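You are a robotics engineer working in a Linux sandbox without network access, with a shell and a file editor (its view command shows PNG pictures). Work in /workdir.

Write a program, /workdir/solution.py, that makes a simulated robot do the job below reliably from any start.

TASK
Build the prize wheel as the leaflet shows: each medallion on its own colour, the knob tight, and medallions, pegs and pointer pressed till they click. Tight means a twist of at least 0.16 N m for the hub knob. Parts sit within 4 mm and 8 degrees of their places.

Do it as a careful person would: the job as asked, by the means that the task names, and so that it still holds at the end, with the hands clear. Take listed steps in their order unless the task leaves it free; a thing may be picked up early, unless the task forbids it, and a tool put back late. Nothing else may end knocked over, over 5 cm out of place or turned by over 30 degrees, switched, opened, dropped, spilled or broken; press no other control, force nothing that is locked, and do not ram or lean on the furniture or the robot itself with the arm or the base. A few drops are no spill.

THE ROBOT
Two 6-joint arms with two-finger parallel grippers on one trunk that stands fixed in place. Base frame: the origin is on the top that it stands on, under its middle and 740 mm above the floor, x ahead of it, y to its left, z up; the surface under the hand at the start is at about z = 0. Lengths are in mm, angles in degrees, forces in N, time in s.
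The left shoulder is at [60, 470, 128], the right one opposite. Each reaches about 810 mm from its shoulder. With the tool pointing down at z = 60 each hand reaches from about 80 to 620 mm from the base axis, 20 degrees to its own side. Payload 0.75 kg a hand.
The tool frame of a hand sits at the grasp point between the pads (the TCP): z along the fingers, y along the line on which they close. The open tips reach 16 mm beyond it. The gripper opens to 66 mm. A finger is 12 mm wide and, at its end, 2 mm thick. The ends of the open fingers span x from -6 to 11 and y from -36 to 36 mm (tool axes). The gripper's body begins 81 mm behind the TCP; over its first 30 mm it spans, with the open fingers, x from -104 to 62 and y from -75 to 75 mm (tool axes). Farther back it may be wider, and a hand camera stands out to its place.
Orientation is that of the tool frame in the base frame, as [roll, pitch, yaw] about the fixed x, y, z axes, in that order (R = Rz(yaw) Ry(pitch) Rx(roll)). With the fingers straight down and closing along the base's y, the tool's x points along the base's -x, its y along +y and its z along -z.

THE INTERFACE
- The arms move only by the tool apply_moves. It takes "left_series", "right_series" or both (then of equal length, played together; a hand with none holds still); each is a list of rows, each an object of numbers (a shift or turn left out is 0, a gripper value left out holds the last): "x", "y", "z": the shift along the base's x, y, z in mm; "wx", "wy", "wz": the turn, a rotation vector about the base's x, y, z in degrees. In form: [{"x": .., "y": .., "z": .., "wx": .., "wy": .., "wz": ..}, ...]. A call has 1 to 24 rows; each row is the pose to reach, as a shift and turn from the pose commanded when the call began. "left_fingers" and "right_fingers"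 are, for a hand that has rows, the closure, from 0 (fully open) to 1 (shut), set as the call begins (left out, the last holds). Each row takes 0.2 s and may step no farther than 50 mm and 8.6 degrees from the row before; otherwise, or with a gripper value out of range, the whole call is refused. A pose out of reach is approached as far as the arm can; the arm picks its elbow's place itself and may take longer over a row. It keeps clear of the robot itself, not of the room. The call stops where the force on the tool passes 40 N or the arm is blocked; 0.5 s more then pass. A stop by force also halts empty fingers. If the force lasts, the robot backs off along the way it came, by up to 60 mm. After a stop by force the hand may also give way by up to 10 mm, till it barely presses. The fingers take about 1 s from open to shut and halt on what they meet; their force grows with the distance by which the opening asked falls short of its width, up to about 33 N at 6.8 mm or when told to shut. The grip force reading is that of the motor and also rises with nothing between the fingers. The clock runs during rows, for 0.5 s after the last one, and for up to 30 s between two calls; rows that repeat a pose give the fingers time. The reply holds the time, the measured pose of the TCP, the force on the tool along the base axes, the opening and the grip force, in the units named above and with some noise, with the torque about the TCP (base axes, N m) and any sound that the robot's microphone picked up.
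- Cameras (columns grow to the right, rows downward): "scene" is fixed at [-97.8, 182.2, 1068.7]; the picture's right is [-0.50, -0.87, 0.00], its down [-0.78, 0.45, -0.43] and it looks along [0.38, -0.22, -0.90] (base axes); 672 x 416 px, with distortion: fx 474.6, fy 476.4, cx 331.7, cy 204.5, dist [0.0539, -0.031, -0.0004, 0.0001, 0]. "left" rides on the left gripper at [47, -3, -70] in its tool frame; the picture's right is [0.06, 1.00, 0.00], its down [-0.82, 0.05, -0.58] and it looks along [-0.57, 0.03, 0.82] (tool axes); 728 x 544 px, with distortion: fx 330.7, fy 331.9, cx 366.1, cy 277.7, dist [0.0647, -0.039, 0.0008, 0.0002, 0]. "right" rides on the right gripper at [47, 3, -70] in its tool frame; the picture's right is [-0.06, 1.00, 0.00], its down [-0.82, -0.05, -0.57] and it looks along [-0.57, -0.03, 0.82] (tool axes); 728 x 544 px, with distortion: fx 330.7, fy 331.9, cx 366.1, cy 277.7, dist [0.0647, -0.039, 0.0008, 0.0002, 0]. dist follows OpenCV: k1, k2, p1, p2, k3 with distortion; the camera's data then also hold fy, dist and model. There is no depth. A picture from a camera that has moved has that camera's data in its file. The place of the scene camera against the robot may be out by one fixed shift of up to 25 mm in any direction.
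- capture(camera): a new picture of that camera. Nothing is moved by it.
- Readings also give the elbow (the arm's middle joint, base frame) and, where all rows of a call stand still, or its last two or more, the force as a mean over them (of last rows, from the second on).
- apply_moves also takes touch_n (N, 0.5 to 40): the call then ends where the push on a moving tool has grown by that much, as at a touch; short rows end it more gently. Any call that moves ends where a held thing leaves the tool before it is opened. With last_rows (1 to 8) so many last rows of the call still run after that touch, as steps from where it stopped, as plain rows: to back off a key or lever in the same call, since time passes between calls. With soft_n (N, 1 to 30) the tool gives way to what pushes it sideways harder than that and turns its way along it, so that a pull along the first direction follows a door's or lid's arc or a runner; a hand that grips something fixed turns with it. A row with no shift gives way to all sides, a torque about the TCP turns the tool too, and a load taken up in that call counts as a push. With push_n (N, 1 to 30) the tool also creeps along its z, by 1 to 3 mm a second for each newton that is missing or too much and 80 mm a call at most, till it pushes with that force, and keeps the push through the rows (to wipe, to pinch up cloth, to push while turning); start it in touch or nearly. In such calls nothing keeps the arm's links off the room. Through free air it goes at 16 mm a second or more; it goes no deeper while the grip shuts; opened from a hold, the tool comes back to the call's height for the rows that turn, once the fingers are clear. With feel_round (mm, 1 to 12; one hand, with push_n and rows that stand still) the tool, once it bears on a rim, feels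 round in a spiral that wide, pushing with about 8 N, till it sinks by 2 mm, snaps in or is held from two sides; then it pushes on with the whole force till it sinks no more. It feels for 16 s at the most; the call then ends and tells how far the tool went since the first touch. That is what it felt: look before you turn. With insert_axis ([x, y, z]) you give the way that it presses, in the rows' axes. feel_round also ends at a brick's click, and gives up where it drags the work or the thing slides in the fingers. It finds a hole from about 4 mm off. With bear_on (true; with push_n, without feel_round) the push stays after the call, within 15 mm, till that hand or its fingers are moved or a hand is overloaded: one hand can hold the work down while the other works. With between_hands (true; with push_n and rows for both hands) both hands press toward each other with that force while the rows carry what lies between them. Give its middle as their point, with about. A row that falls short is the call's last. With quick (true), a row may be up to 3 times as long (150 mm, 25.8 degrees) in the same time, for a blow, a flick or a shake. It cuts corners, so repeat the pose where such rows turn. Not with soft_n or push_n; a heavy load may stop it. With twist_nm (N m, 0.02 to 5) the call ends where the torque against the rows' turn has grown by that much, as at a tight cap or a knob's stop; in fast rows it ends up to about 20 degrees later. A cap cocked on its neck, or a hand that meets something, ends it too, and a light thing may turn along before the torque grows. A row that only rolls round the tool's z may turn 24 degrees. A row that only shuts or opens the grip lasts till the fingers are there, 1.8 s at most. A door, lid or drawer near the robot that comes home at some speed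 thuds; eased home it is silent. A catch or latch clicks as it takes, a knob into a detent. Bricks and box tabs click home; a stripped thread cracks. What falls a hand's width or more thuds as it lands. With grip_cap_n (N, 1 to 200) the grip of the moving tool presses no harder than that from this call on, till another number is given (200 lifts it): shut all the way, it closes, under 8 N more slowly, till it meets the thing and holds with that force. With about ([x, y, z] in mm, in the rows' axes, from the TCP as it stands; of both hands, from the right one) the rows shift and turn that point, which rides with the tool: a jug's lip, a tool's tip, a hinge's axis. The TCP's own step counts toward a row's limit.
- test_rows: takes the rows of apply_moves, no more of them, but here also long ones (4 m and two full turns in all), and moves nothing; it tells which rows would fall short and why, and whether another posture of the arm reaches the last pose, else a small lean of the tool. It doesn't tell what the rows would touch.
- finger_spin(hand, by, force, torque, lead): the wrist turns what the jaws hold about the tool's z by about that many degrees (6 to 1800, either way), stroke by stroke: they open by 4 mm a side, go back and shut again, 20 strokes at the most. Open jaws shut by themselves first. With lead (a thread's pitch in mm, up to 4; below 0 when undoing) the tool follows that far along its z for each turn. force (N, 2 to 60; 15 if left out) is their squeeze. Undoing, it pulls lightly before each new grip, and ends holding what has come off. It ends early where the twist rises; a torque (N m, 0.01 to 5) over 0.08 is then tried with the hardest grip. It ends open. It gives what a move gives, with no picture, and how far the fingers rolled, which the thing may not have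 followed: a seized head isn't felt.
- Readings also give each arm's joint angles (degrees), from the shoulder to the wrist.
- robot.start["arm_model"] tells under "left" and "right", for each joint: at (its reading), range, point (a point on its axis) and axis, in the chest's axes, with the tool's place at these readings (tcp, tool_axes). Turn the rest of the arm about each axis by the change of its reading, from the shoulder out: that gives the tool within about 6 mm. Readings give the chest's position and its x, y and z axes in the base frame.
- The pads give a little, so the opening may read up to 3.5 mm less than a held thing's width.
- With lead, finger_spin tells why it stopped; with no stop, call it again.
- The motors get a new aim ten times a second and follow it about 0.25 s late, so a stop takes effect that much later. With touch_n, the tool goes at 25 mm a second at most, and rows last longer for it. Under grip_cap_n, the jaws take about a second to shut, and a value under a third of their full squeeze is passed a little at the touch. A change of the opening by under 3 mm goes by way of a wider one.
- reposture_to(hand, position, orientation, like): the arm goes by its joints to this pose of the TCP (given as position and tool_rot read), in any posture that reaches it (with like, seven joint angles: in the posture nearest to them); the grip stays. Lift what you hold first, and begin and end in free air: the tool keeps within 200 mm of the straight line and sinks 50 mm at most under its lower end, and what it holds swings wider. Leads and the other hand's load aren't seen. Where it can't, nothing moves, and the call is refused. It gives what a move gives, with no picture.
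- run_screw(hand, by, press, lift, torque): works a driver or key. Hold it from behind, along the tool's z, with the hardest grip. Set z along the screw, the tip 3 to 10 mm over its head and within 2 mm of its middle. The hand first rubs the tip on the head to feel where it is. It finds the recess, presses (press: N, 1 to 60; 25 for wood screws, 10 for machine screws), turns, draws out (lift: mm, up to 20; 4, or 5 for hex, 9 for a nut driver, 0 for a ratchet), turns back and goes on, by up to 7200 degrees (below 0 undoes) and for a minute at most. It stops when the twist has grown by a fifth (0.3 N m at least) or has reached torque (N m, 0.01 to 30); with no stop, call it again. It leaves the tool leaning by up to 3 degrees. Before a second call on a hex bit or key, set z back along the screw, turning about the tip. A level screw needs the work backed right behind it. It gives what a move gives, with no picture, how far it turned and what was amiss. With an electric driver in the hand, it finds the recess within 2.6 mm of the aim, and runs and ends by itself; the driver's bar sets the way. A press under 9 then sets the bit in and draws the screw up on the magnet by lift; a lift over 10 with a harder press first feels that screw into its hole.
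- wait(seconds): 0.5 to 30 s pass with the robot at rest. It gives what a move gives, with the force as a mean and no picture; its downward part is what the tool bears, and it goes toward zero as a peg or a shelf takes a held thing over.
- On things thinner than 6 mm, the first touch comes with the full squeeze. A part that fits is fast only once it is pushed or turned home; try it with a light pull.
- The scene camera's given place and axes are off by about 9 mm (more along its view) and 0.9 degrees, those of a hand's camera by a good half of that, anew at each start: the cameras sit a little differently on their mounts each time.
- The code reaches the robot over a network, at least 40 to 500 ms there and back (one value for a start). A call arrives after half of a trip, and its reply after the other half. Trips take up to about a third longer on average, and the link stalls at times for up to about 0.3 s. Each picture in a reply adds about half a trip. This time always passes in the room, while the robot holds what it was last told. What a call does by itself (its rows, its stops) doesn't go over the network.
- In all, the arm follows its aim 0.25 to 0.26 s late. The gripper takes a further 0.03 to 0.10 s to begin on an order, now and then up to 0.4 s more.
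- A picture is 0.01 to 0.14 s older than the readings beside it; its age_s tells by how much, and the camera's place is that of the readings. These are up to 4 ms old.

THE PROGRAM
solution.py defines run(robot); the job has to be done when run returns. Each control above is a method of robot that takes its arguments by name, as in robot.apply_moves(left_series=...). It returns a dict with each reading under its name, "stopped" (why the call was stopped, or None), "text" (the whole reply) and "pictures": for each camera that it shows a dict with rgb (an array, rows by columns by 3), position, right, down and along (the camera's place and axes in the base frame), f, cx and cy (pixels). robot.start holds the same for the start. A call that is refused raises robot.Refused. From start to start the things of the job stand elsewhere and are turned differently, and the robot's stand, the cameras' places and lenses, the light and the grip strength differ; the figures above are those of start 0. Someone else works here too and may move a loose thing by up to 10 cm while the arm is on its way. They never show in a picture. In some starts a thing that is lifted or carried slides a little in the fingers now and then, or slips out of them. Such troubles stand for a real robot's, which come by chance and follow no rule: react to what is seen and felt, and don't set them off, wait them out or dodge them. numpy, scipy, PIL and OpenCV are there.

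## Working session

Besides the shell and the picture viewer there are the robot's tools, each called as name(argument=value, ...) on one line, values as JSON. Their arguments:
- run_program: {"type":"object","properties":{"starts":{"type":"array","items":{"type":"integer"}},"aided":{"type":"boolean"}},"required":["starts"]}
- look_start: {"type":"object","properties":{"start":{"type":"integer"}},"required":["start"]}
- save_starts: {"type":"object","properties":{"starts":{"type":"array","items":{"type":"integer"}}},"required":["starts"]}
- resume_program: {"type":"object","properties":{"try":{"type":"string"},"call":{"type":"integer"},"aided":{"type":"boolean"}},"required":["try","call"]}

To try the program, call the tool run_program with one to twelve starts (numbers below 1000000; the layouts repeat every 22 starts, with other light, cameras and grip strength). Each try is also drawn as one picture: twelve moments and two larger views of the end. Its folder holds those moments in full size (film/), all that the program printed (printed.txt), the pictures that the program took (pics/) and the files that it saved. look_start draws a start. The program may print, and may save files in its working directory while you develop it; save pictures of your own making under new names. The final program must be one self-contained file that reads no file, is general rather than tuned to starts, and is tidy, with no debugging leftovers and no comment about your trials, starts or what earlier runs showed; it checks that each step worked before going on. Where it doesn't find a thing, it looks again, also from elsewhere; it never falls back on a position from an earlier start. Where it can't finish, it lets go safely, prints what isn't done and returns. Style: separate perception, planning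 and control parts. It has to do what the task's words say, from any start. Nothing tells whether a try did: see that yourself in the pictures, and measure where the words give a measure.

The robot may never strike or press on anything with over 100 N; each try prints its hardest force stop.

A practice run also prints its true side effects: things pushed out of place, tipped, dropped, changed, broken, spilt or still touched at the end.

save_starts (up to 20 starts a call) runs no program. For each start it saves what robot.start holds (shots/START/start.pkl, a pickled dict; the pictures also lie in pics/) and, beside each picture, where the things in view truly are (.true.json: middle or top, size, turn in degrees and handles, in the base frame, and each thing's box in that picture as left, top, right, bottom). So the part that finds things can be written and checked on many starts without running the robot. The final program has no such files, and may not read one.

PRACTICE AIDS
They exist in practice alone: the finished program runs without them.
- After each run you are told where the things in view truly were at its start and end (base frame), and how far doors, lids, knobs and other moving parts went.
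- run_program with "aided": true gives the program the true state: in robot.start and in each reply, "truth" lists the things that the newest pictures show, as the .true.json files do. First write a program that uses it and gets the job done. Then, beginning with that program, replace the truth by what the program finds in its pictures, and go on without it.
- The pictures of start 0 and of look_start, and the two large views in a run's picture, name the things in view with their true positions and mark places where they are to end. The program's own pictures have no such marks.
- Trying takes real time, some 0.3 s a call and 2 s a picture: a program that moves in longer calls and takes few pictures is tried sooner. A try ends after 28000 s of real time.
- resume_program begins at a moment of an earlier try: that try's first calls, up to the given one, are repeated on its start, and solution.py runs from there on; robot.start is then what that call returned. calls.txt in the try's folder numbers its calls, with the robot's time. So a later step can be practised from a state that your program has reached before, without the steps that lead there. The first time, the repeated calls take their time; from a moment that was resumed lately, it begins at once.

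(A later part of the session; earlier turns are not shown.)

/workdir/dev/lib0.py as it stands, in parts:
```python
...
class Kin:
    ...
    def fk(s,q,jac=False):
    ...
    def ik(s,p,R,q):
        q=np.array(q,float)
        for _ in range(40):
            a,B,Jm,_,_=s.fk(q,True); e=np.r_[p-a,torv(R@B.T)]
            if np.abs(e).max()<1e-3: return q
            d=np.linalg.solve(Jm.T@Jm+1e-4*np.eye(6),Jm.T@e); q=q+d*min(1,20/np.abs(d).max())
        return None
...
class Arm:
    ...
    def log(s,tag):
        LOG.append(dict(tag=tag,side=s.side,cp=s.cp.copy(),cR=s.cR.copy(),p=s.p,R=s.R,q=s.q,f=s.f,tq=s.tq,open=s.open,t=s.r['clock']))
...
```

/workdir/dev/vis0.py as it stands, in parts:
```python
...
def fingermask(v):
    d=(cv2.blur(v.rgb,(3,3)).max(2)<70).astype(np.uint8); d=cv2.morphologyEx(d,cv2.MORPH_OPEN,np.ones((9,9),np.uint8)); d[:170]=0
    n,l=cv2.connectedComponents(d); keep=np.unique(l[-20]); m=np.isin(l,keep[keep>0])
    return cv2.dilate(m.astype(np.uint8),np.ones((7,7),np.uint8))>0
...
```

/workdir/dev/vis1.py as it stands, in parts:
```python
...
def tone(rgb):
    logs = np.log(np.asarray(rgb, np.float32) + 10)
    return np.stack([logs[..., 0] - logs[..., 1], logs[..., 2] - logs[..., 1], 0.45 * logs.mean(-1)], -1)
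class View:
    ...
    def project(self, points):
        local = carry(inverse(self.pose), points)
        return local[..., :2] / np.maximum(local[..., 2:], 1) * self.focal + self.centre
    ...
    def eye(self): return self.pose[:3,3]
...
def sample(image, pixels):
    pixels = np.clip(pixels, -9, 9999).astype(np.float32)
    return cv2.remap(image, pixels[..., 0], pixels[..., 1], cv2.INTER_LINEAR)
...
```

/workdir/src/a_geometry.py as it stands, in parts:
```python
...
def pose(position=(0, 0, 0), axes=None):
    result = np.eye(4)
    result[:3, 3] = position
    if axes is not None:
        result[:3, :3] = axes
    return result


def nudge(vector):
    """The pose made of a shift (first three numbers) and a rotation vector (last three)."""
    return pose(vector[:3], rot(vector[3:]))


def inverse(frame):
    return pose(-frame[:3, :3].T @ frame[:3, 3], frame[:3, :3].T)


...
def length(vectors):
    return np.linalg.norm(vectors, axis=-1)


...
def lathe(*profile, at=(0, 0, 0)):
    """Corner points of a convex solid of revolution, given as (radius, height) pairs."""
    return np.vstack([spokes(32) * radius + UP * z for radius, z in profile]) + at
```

```bash
cd /workdir; cat > dev/an6.py <<'E'
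import sys; sys.path.insert(0,'dev')
import vis0,lib0,json
from vis1 import *
from scipy.optimize import least_squares
MED=lathe((13.5,6),(13.5,19.5),(12,21))
def hull(v,P): return cv2.convexHull(v.project(P).astype(np.float32))
def cen(h): m=cv2.moments(h); return np.array([m['m10'],m['m01']])/m['m00'],m['m00']
OUT={}
for s in (0,5,14):
    D=pickle.load(open(f'runs/004_start{s}/log.pkl','rb')); K=lib0.Kin(D['start']['arm_model']['right'])
    T={t['name']:np.r_[t['centre'][:2],t['foot_top_z'][0]] for t in D['start']['truth']}
    E=[]
    for i,l in enumerate(D['log']):
        if l['tag']=='pic' and l['side']=='right':
            v=View(l['pic']); t=tone(v.rgb); a,b=t[...,0],t[...,1]; obs=[]
            for nm,m in (('red',(a>.65)&(b>-.3)),('green',(a<-.2)&(b<-.1)),('blue',(b>.3)&(a<0))):
                n,lab,st,c=cv2.connectedComponentsWithStats(cv2.morphologyEx(m.astype(np.uint8),cv2.MORPH_CLOSE,np.ones((3,3))))
                P=MED+T[nm+' medallion']; c0,A=cen(hull(v,P))
                for j in range(1,n):
                    if length(c[j]-c0)<60 and .6<st[j,4]/A<1.4: obs.append((P,cen(cv2.convexHull(np.argwhere(lab==j)[:,::-1].astype(np.float32)))[0]))
            E.append((v,K.ik(l['p'],l['R'],l['q']),inverse(pose(l['p'],l['R']))@v.pose,obs,i))
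    X0=E[0][2]
    def res(x):
        r=[]
        for v,q,_,obs,_ in E:
            v.pose=pose(*K.fk(q+x[6:12]))@X0@nudge(x[:6])
            r+=[cen(hull(v,P))[0]-c for P,c in obs]
        return np.r_[np.concatenate(r),x/[5,5,5,.5,.5,.5,3,3,3,3,3,3]]
    o=least_squares(res,np.full(12,.01),loss='soft_l1',diff_step=None,jac=lambda x:np.array([(res(x+d)-res(x-d))/.1 for d in np.eye(12)*.05]).T); print(s,o.x,len(o.fun),np.median(abs(o.fun))); res(o.x)
    OUT[s]=[(e[4],e[0].pose) for e in E]
    if s==5:
        ims=[]
        for z,c in ((12,[310,-215]),(22,T['wheel base'])):
            Gd=np.stack(np.meshgrid(c[0]-np.arange(-150,150,1/3),c[1]-np.arange(-160,160,1/3),[z],indexing='ij'),-1)[:,:,0]
            A=[]
            for v,*_ in E:
                ok=v.clear&~vis0.fingermask(v); uv=v.project(Gd); im=sample(v.rgb,uv).astype(np.float16); im[sample(ok,uv)==0]=np.nan; A.append(im)
            im=np.nan_to_num(np.nanmean(np.array(A),0,dtype=np.float32)).astype(np.uint8)[:,:,::-1].copy()
            for x in range(-150,151,50):
                for y in range(-150,151,50): cv2.drawMarker(im,(480+x*3,450+y*3),(0,255,0),0,6)
            ims.append(im)
        cv2.imwrite('out/a.png',np.hstack(ims[::-1]))
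pickle.dump(OUT,open('out/rposes.pkl','wb'))
E
export OMP_NUM_THREADS=1 OPENBLAS_NUM_THREADS=1; time python3 dev/an6.py 2>&1 | tail
```

```text
/workdir/dev/an6.py:38: RuntimeWarning: Mean of empty slice
  im=np.nan_to_num(np.nanmean(np.array(A),0,dtype=np.float32)).astype(np.uint8)[:,:,::-1].copy()
0 [-2.86  0.23 -0.38 -0.05 -0.24 -0.05 -1.03  0.2   0.24 -0.25 -0.67  3.32] 18 0.0915421693888707
5 [-1.74 -1.34 11.76 -0.13  0.06 -0.01  0.66  0.61 -0.   -0.74 -0.98 -2.3 ] 96 0.505348436769907
14 [ 3.49 -3.33 -8.22 -0.34  0.28  0.23 -0.96 -0.19  0.59  3.69 -1.22  2.64] 154 0.7149089364784516
real	0m15.118s
user	0m14.445s
sys	0m1.513s
```

View /workdir/out/a.png

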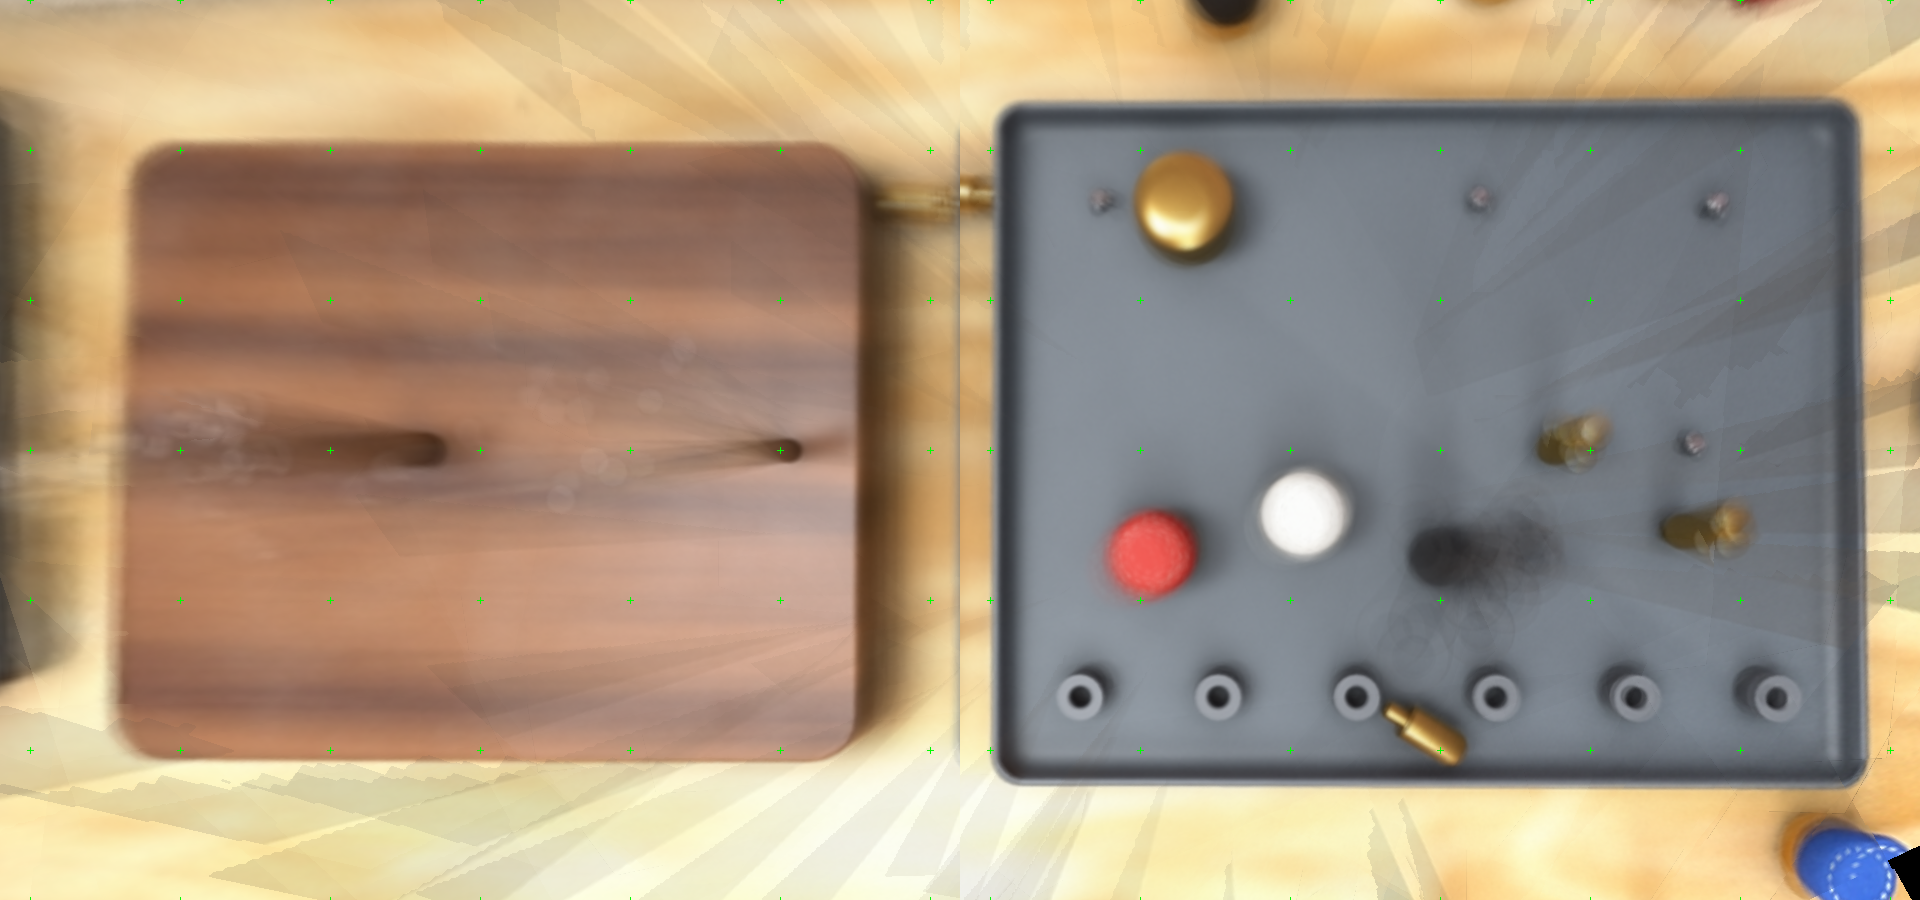

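```bash
cd /workdir; cat > dev/an7.py <<'E'
import sys; sys.path.insert(0,'dev')
from vis1 import *
D=pickle.load(open(f'runs/004_start5/log.pkl','rb')); ims=[]
for l in D['log']:
    if l['tag']=='fing' and l['side']=='right':
        v=View(l['pic']); print(l['open']); im=(255*(v.rgb[:,:,::-1]/255.)**.5).astype(np.uint8)
        im=cv2.resize(im,None,fx=1.3,fy=1.3,interpolation=cv2.INTER_CUBIC); ims.append(im)
cv2.imwrite('out/a.png',np.vstack([np.hstack([ims[4],ims[1]]),np.hstack(ims[2:4])]))
E
python3 dev/an7.py
```

```text
50.0
32.9
17.0
0.0
65.9
```

View /workdir/out/a.png

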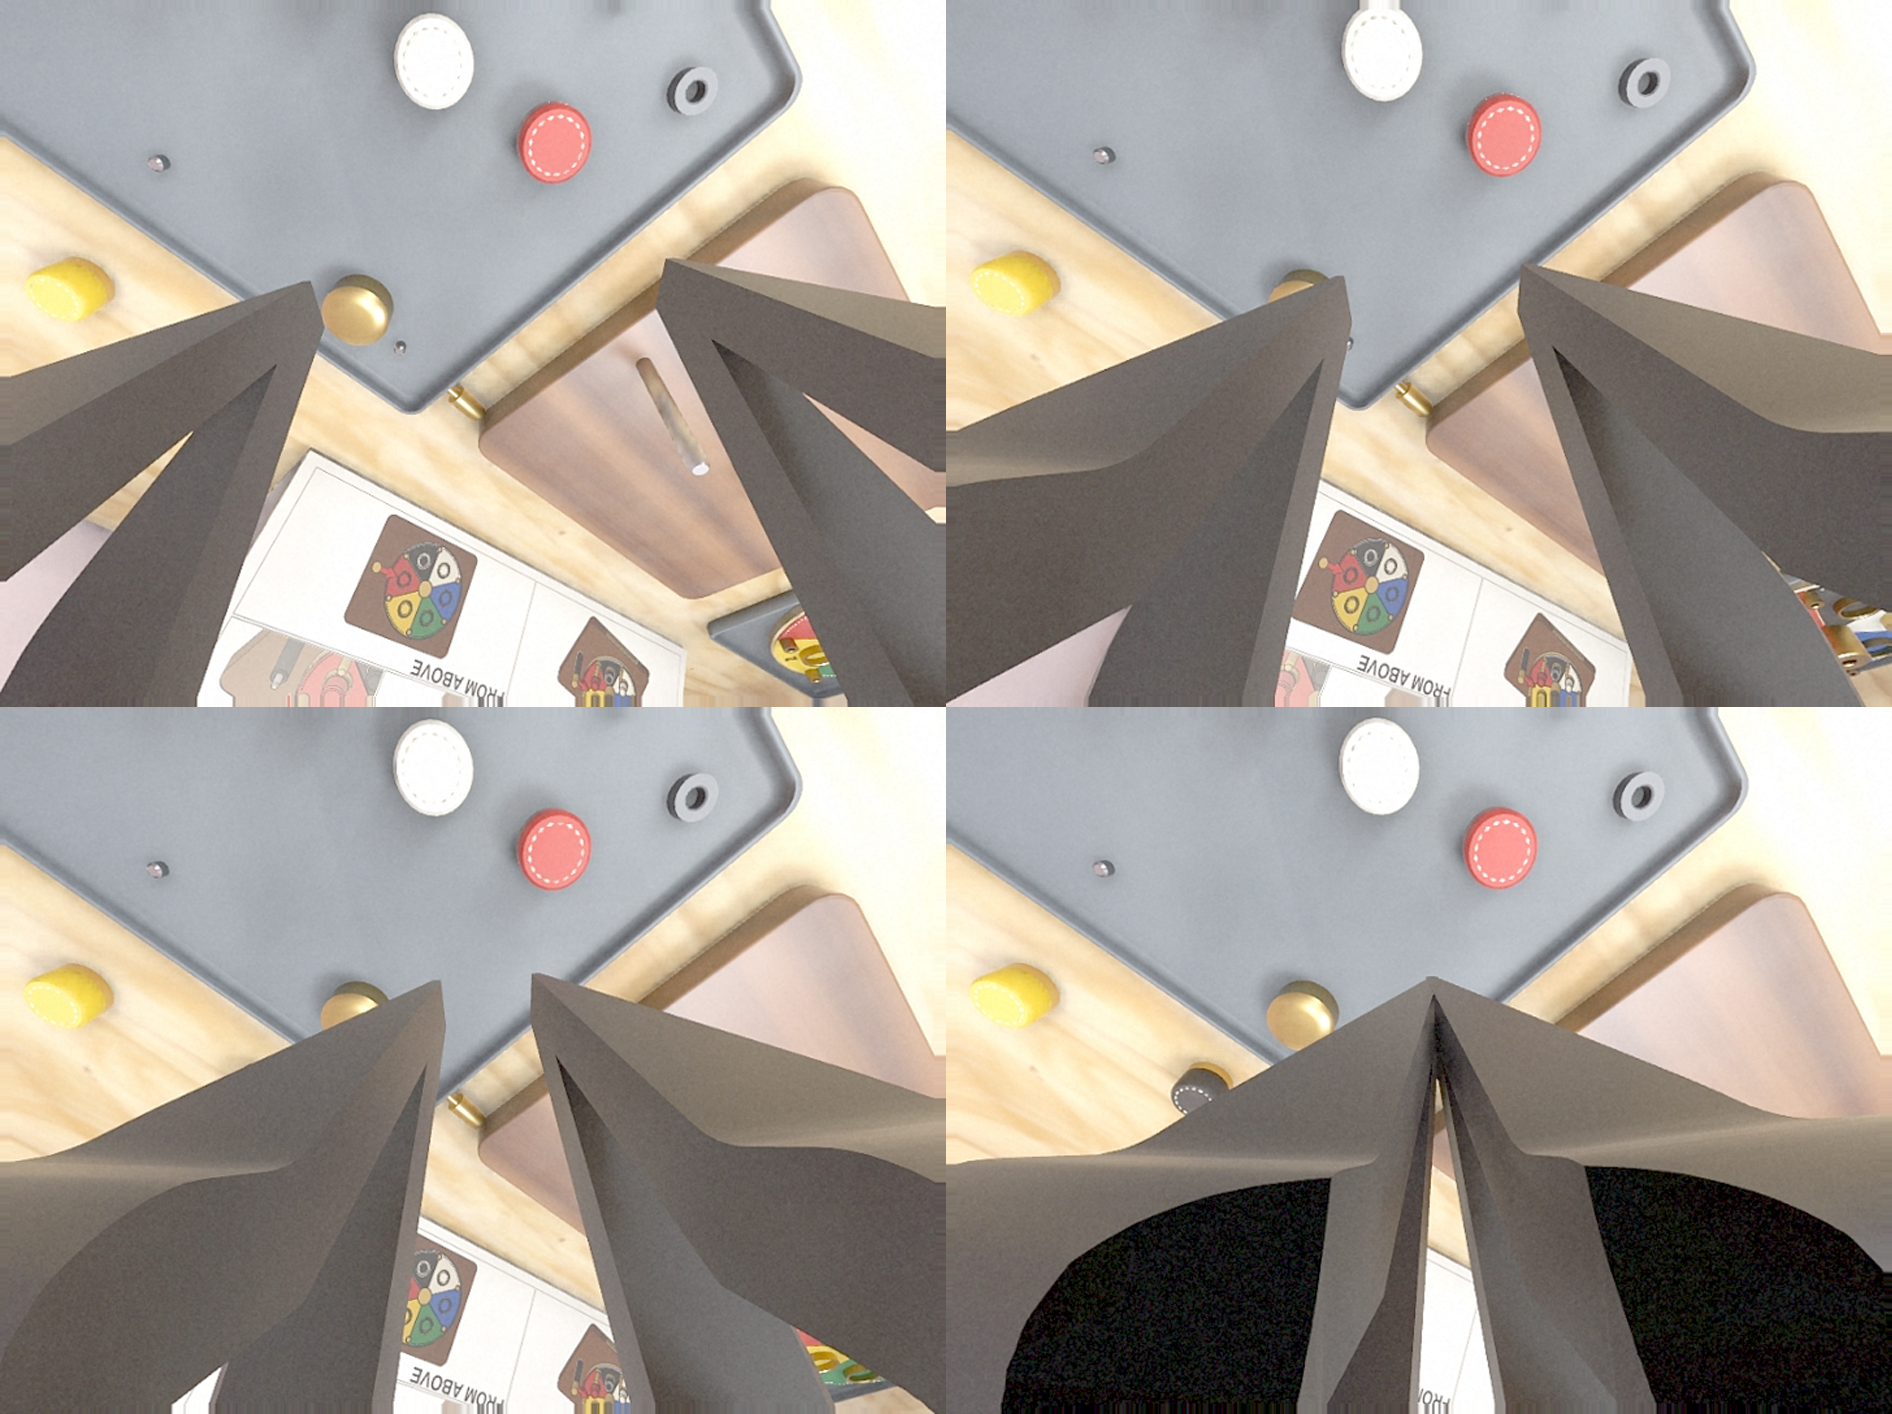

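```bash
cd /workdir && ls . dev src out runs && cat src/a_geometry.py && cat dev/lib0.py
```

```text
.:
dev
out
pics
runs
shots
solution.py
src
start0

dev:
an1.py
an2.py
an3.py
an4.py
an5.py
an6.py
an7.py
col1.py
lib0.py
mo.py
mont.py
mont2.py
vis0.py
vis1.py

out:
a.png
b.png
c.png
m0.png
m1.png
m2.png
m3.png
rposes.pkl
wposes.pkl

runs:
003_start0
004_start0
004_start14
004_start5

src:
a_geometry.py
import itertools
from dataclasses import dataclass, field

import cv2
import numpy as np
from scipy.ndimage import gaussian_filter1d, maximum_filter
from scipy.spatial.transform import Rotation

# =============================================================================================
# Geometry. Lengths are in mm, angles in degrees, poses are 4 x 4 matrices.
# =============================================================================================

UP = np.array([0.0, 0.0, 1.0])


def rot(vector):
    return cv2.Rodrigues(np.radians(np.array(vector, float)))[0]


def rotvec(matrix):
    return Rotation.from_matrix(matrix[:3, :3]).as_rotvec(degrees=True)


def pose(position=(0, 0, 0), axes=None):
    result = np.eye(4)
    result[:3, 3] = position
    if axes is not None:
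        result[:3, :3] = axes
    return result


def nudge(vector):
    """The pose made of a shift (first three numbers) and a rotation vector (last three)."""
    return pose(vector[:3], rot(vector[3:]))


def inverse(frame):
    return pose(-frame[:3, :3].T @ frame[:3, 3], frame[:3, :3].T)


def carry(frame, points):
    return np.asarray(points, float) @ frame[:3, :3].T + frame[:3, 3]


def shifted(frame, shift):
    return pose(frame[:3, 3] + shift, frame[:3, :3])


def turned(frame, turn, about):
    """The frame after a turn (rotation vector) about a point, both in the parent's axes."""
    return pose(about, rot(turn)) @ pose(-np.asarray(about, float)) @ frame


def gap(goal, frame):
    """Shift and turn, in the parent's axes, that lead from the frame to the goal."""
    return np.r_[goal[:3, 3] - frame[:3, 3], rotvec(goal[:3, :3] @ frame[:3, :3].T)]


def length(vectors):
    return np.linalg.norm(vectors, axis=-1)


def unit(vectors):
    return vectors / (length(vectors)[..., None] + 1e-12)


def polar(radius, angle, z=0.0):
    return np.array([radius * np.cos(np.radians(angle)), radius * np.sin(np.radians(angle)), z])


def heading(vector):
    return np.degrees(np.arctan2(vector[1], vector[0]))


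def wrap(angle, period=360):
    return (angle + period / 2) % period - period / 2


def swing(source, target):
    """The shortest turn that takes one direction to another."""
    axis = np.cross(source, target)
    return unit(axis) * np.degrees(np.arctan2(length(axis), np.dot(source, target)))


def level(position, yaw=0.0):
    return pose(position, rot([0, 0, yaw]))


def spokes(count):
    angles = np.arange(count) * 2 * np.pi / count
    return np.c_[np.cos(angles), np.sin(angles), np.zeros(count)]


def lathe(*profile, at=(0, 0, 0)):
    """Corner points of a convex solid of revolution, given as (radius, height) pairs."""
    return np.vstack([spokes(32) * radius + UP * z for radius, z in profile]) + at
import numpy as np, cv2, time, pickle
from scipy.spatial.transform import Rotation as Rot
np.set_printoptions(suppress=True,precision=2,linewidth=200)
def rpy(a): return Rot.from_euler('xyz',a,degrees=True).as_matrix()
def rv(v): return Rot.from_rotvec(np.array(v,float),degrees=True).as_matrix()
def torv(R): return Rot.from_matrix(R).as_rotvec(degrees=True)
DOWN=np.diag([-1.,1,-1])
def down(yaw=0,pitch=0,roll=0): return rv([0,0,yaw])@rv([0,pitch,0])@rv([roll,0,0])@DOWN
J=[0,1,3,4,5,6]
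class Kin:
    def __init__(s,m):
        s.q0=np.array(m['at'])[J]; s.rng=np.array(m['range'])[J]; s.pt=np.array(m['point'])[J]+[0,0,128]; s.ax=np.array(m['axis'])[J]
        s.ax/=np.linalg.norm(s.ax,axis=1)[:,None]
        s.tcp=np.array(m['tcp'])+[0,0,128]; u,_,v=np.linalg.svd(np.array(m['tool_axes']).T); s.R0=u@v
    def fk(s,q,jac=False):
        R=np.eye(3); t=np.zeros(3); P=[];A=[]
        for i in range(6):
            P.append(R@s.pt[i]+t); A.append(R@s.ax[i])
            Ri=cv2.Rodrigues(s.ax[i]*np.radians(q[i]-s.q0[i]))[0]
            t=t+R@(s.pt[i]-Ri@s.pt[i]); R=R@Ri
        p=R@s.tcp+t
        if not jac: return p,R@s.R0
        P=np.array(P);A=np.array(A)
        return p,R@s.R0,np.vstack([np.cross(A,p-P).T*np.pi/180,A.T]),P,A
    def ik(s,p,R,q):
        q=np.array(q,float)
        for _ in range(40):
            a,B,Jm,_,_=s.fk(q,True); e=np.r_[p-a,torv(R@B.T)]
            if np.abs(e).max()<1e-3: return q
            d=np.linalg.solve(Jm.T@Jm+1e-4*np.eye(6),Jm.T@e); q=q+d*min(1,20/np.abs(d).max())
        return None
LOG=[]
STD=('clock','left_','right_','chest','left joints','right joints')
def extra(r): return [l for l in r['text'].split('\n') if not l.startswith(STD)]
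class Arm:
    def __init__(s,robot,side,model=None):
        s.robot=robot; s.side=side; s.take(robot.start); s.cp=s.p.copy(); s.cR=s.R.copy()
        s.kin=Kin((model or robot.start['arm_model'])[side])
    def take(s,r):
        s.r=r; s.p=np.array(r[s.side+'_position']); s.R=rpy(r[s.side+'_tool_rot']); s.q=np.array(r[s.side+'_joint angles'])[J]; s.f=np.array(r[s.side+'_wrist_force']); s.open=r[s.side+'_opening']; s.tq=np.array(r[s.side+'_torque'])
    def log(s,tag):
        LOG.append(dict(tag=tag,side=s.side,cp=s.cp.copy(),cR=s.cR.copy(),p=s.p,R=s.R,q=s.q,f=s.f,tq=s.tq,open=s.open,t=s.r['clock']))
    def show(s):
        print(s.side,'t',s.r['clock'],'p',s.p,'err',(s.p-s.cp).round(1),torv(s.R@s.cR.T).round(1),'f',s.f,s.tq,'open',s.open,s.r[s.side+'_grip_force'],s.r['stopped'],extra(s.r))
    def go(s,p=None,R=None,step=40,rstep=8,hold=0,fingers=None,tag='go',**kw):
        p=s.cp if p is None else np.array(p,float); R=s.cR if R is None else R
        while True:
            d=p-s.cp; w=torv(R@s.cR.T)
            n=max(1,int(np.ceil(max(np.linalg.norm(d)/step,np.linalg.norm(w)/rstep))))
            m=min(n,24-hold)
            rows=[dict(zip(['x','y','z','wx','wy','wz'],map(float,np.r_[d,w]*(i+1)/n))) for i in range(m)]
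            rows+= [rows[-1]]*hold
            a={s.side+'_series':rows}
            if fingers is not None: a[s.side+'_fingers']=fingers
            r=s.robot.apply_moves(**a,**kw); s.take(r)
            s.cp=s.cp+d*m/n; s.cR=rv(w*m/n)@s.cR
            s.log(tag); s.show()
            if r['stopped'] or np.linalg.norm(s.p-s.cp)>25 or 'push_n' in kw:
                s.cp=s.p.copy(); s.cR=s.R.copy(); return r
            if m==n: return r
    def sync(s,p,R):
        r=s.robot.reposture_to(hand=s.side,position=list(map(float,p)),orientation=list(map(float,Rot.from_matrix(R).as_euler('xyz',degrees=True))))
        s.take(r); s.cp=np.array(p,float); s.cR=R; s.log('sync'); s.show()
    def pic(s,tag='pic'):
        r=s.robot.capture(camera=s.side); s.log(tag); LOG[-1]['pic']=r['pictures'][s.side]; LOG[-1]['truth']=r.get('truth'); return r
def save(robot): pickle.dump(dict(log=LOG,start=robot.start),open('log.pkl','wb'))
```

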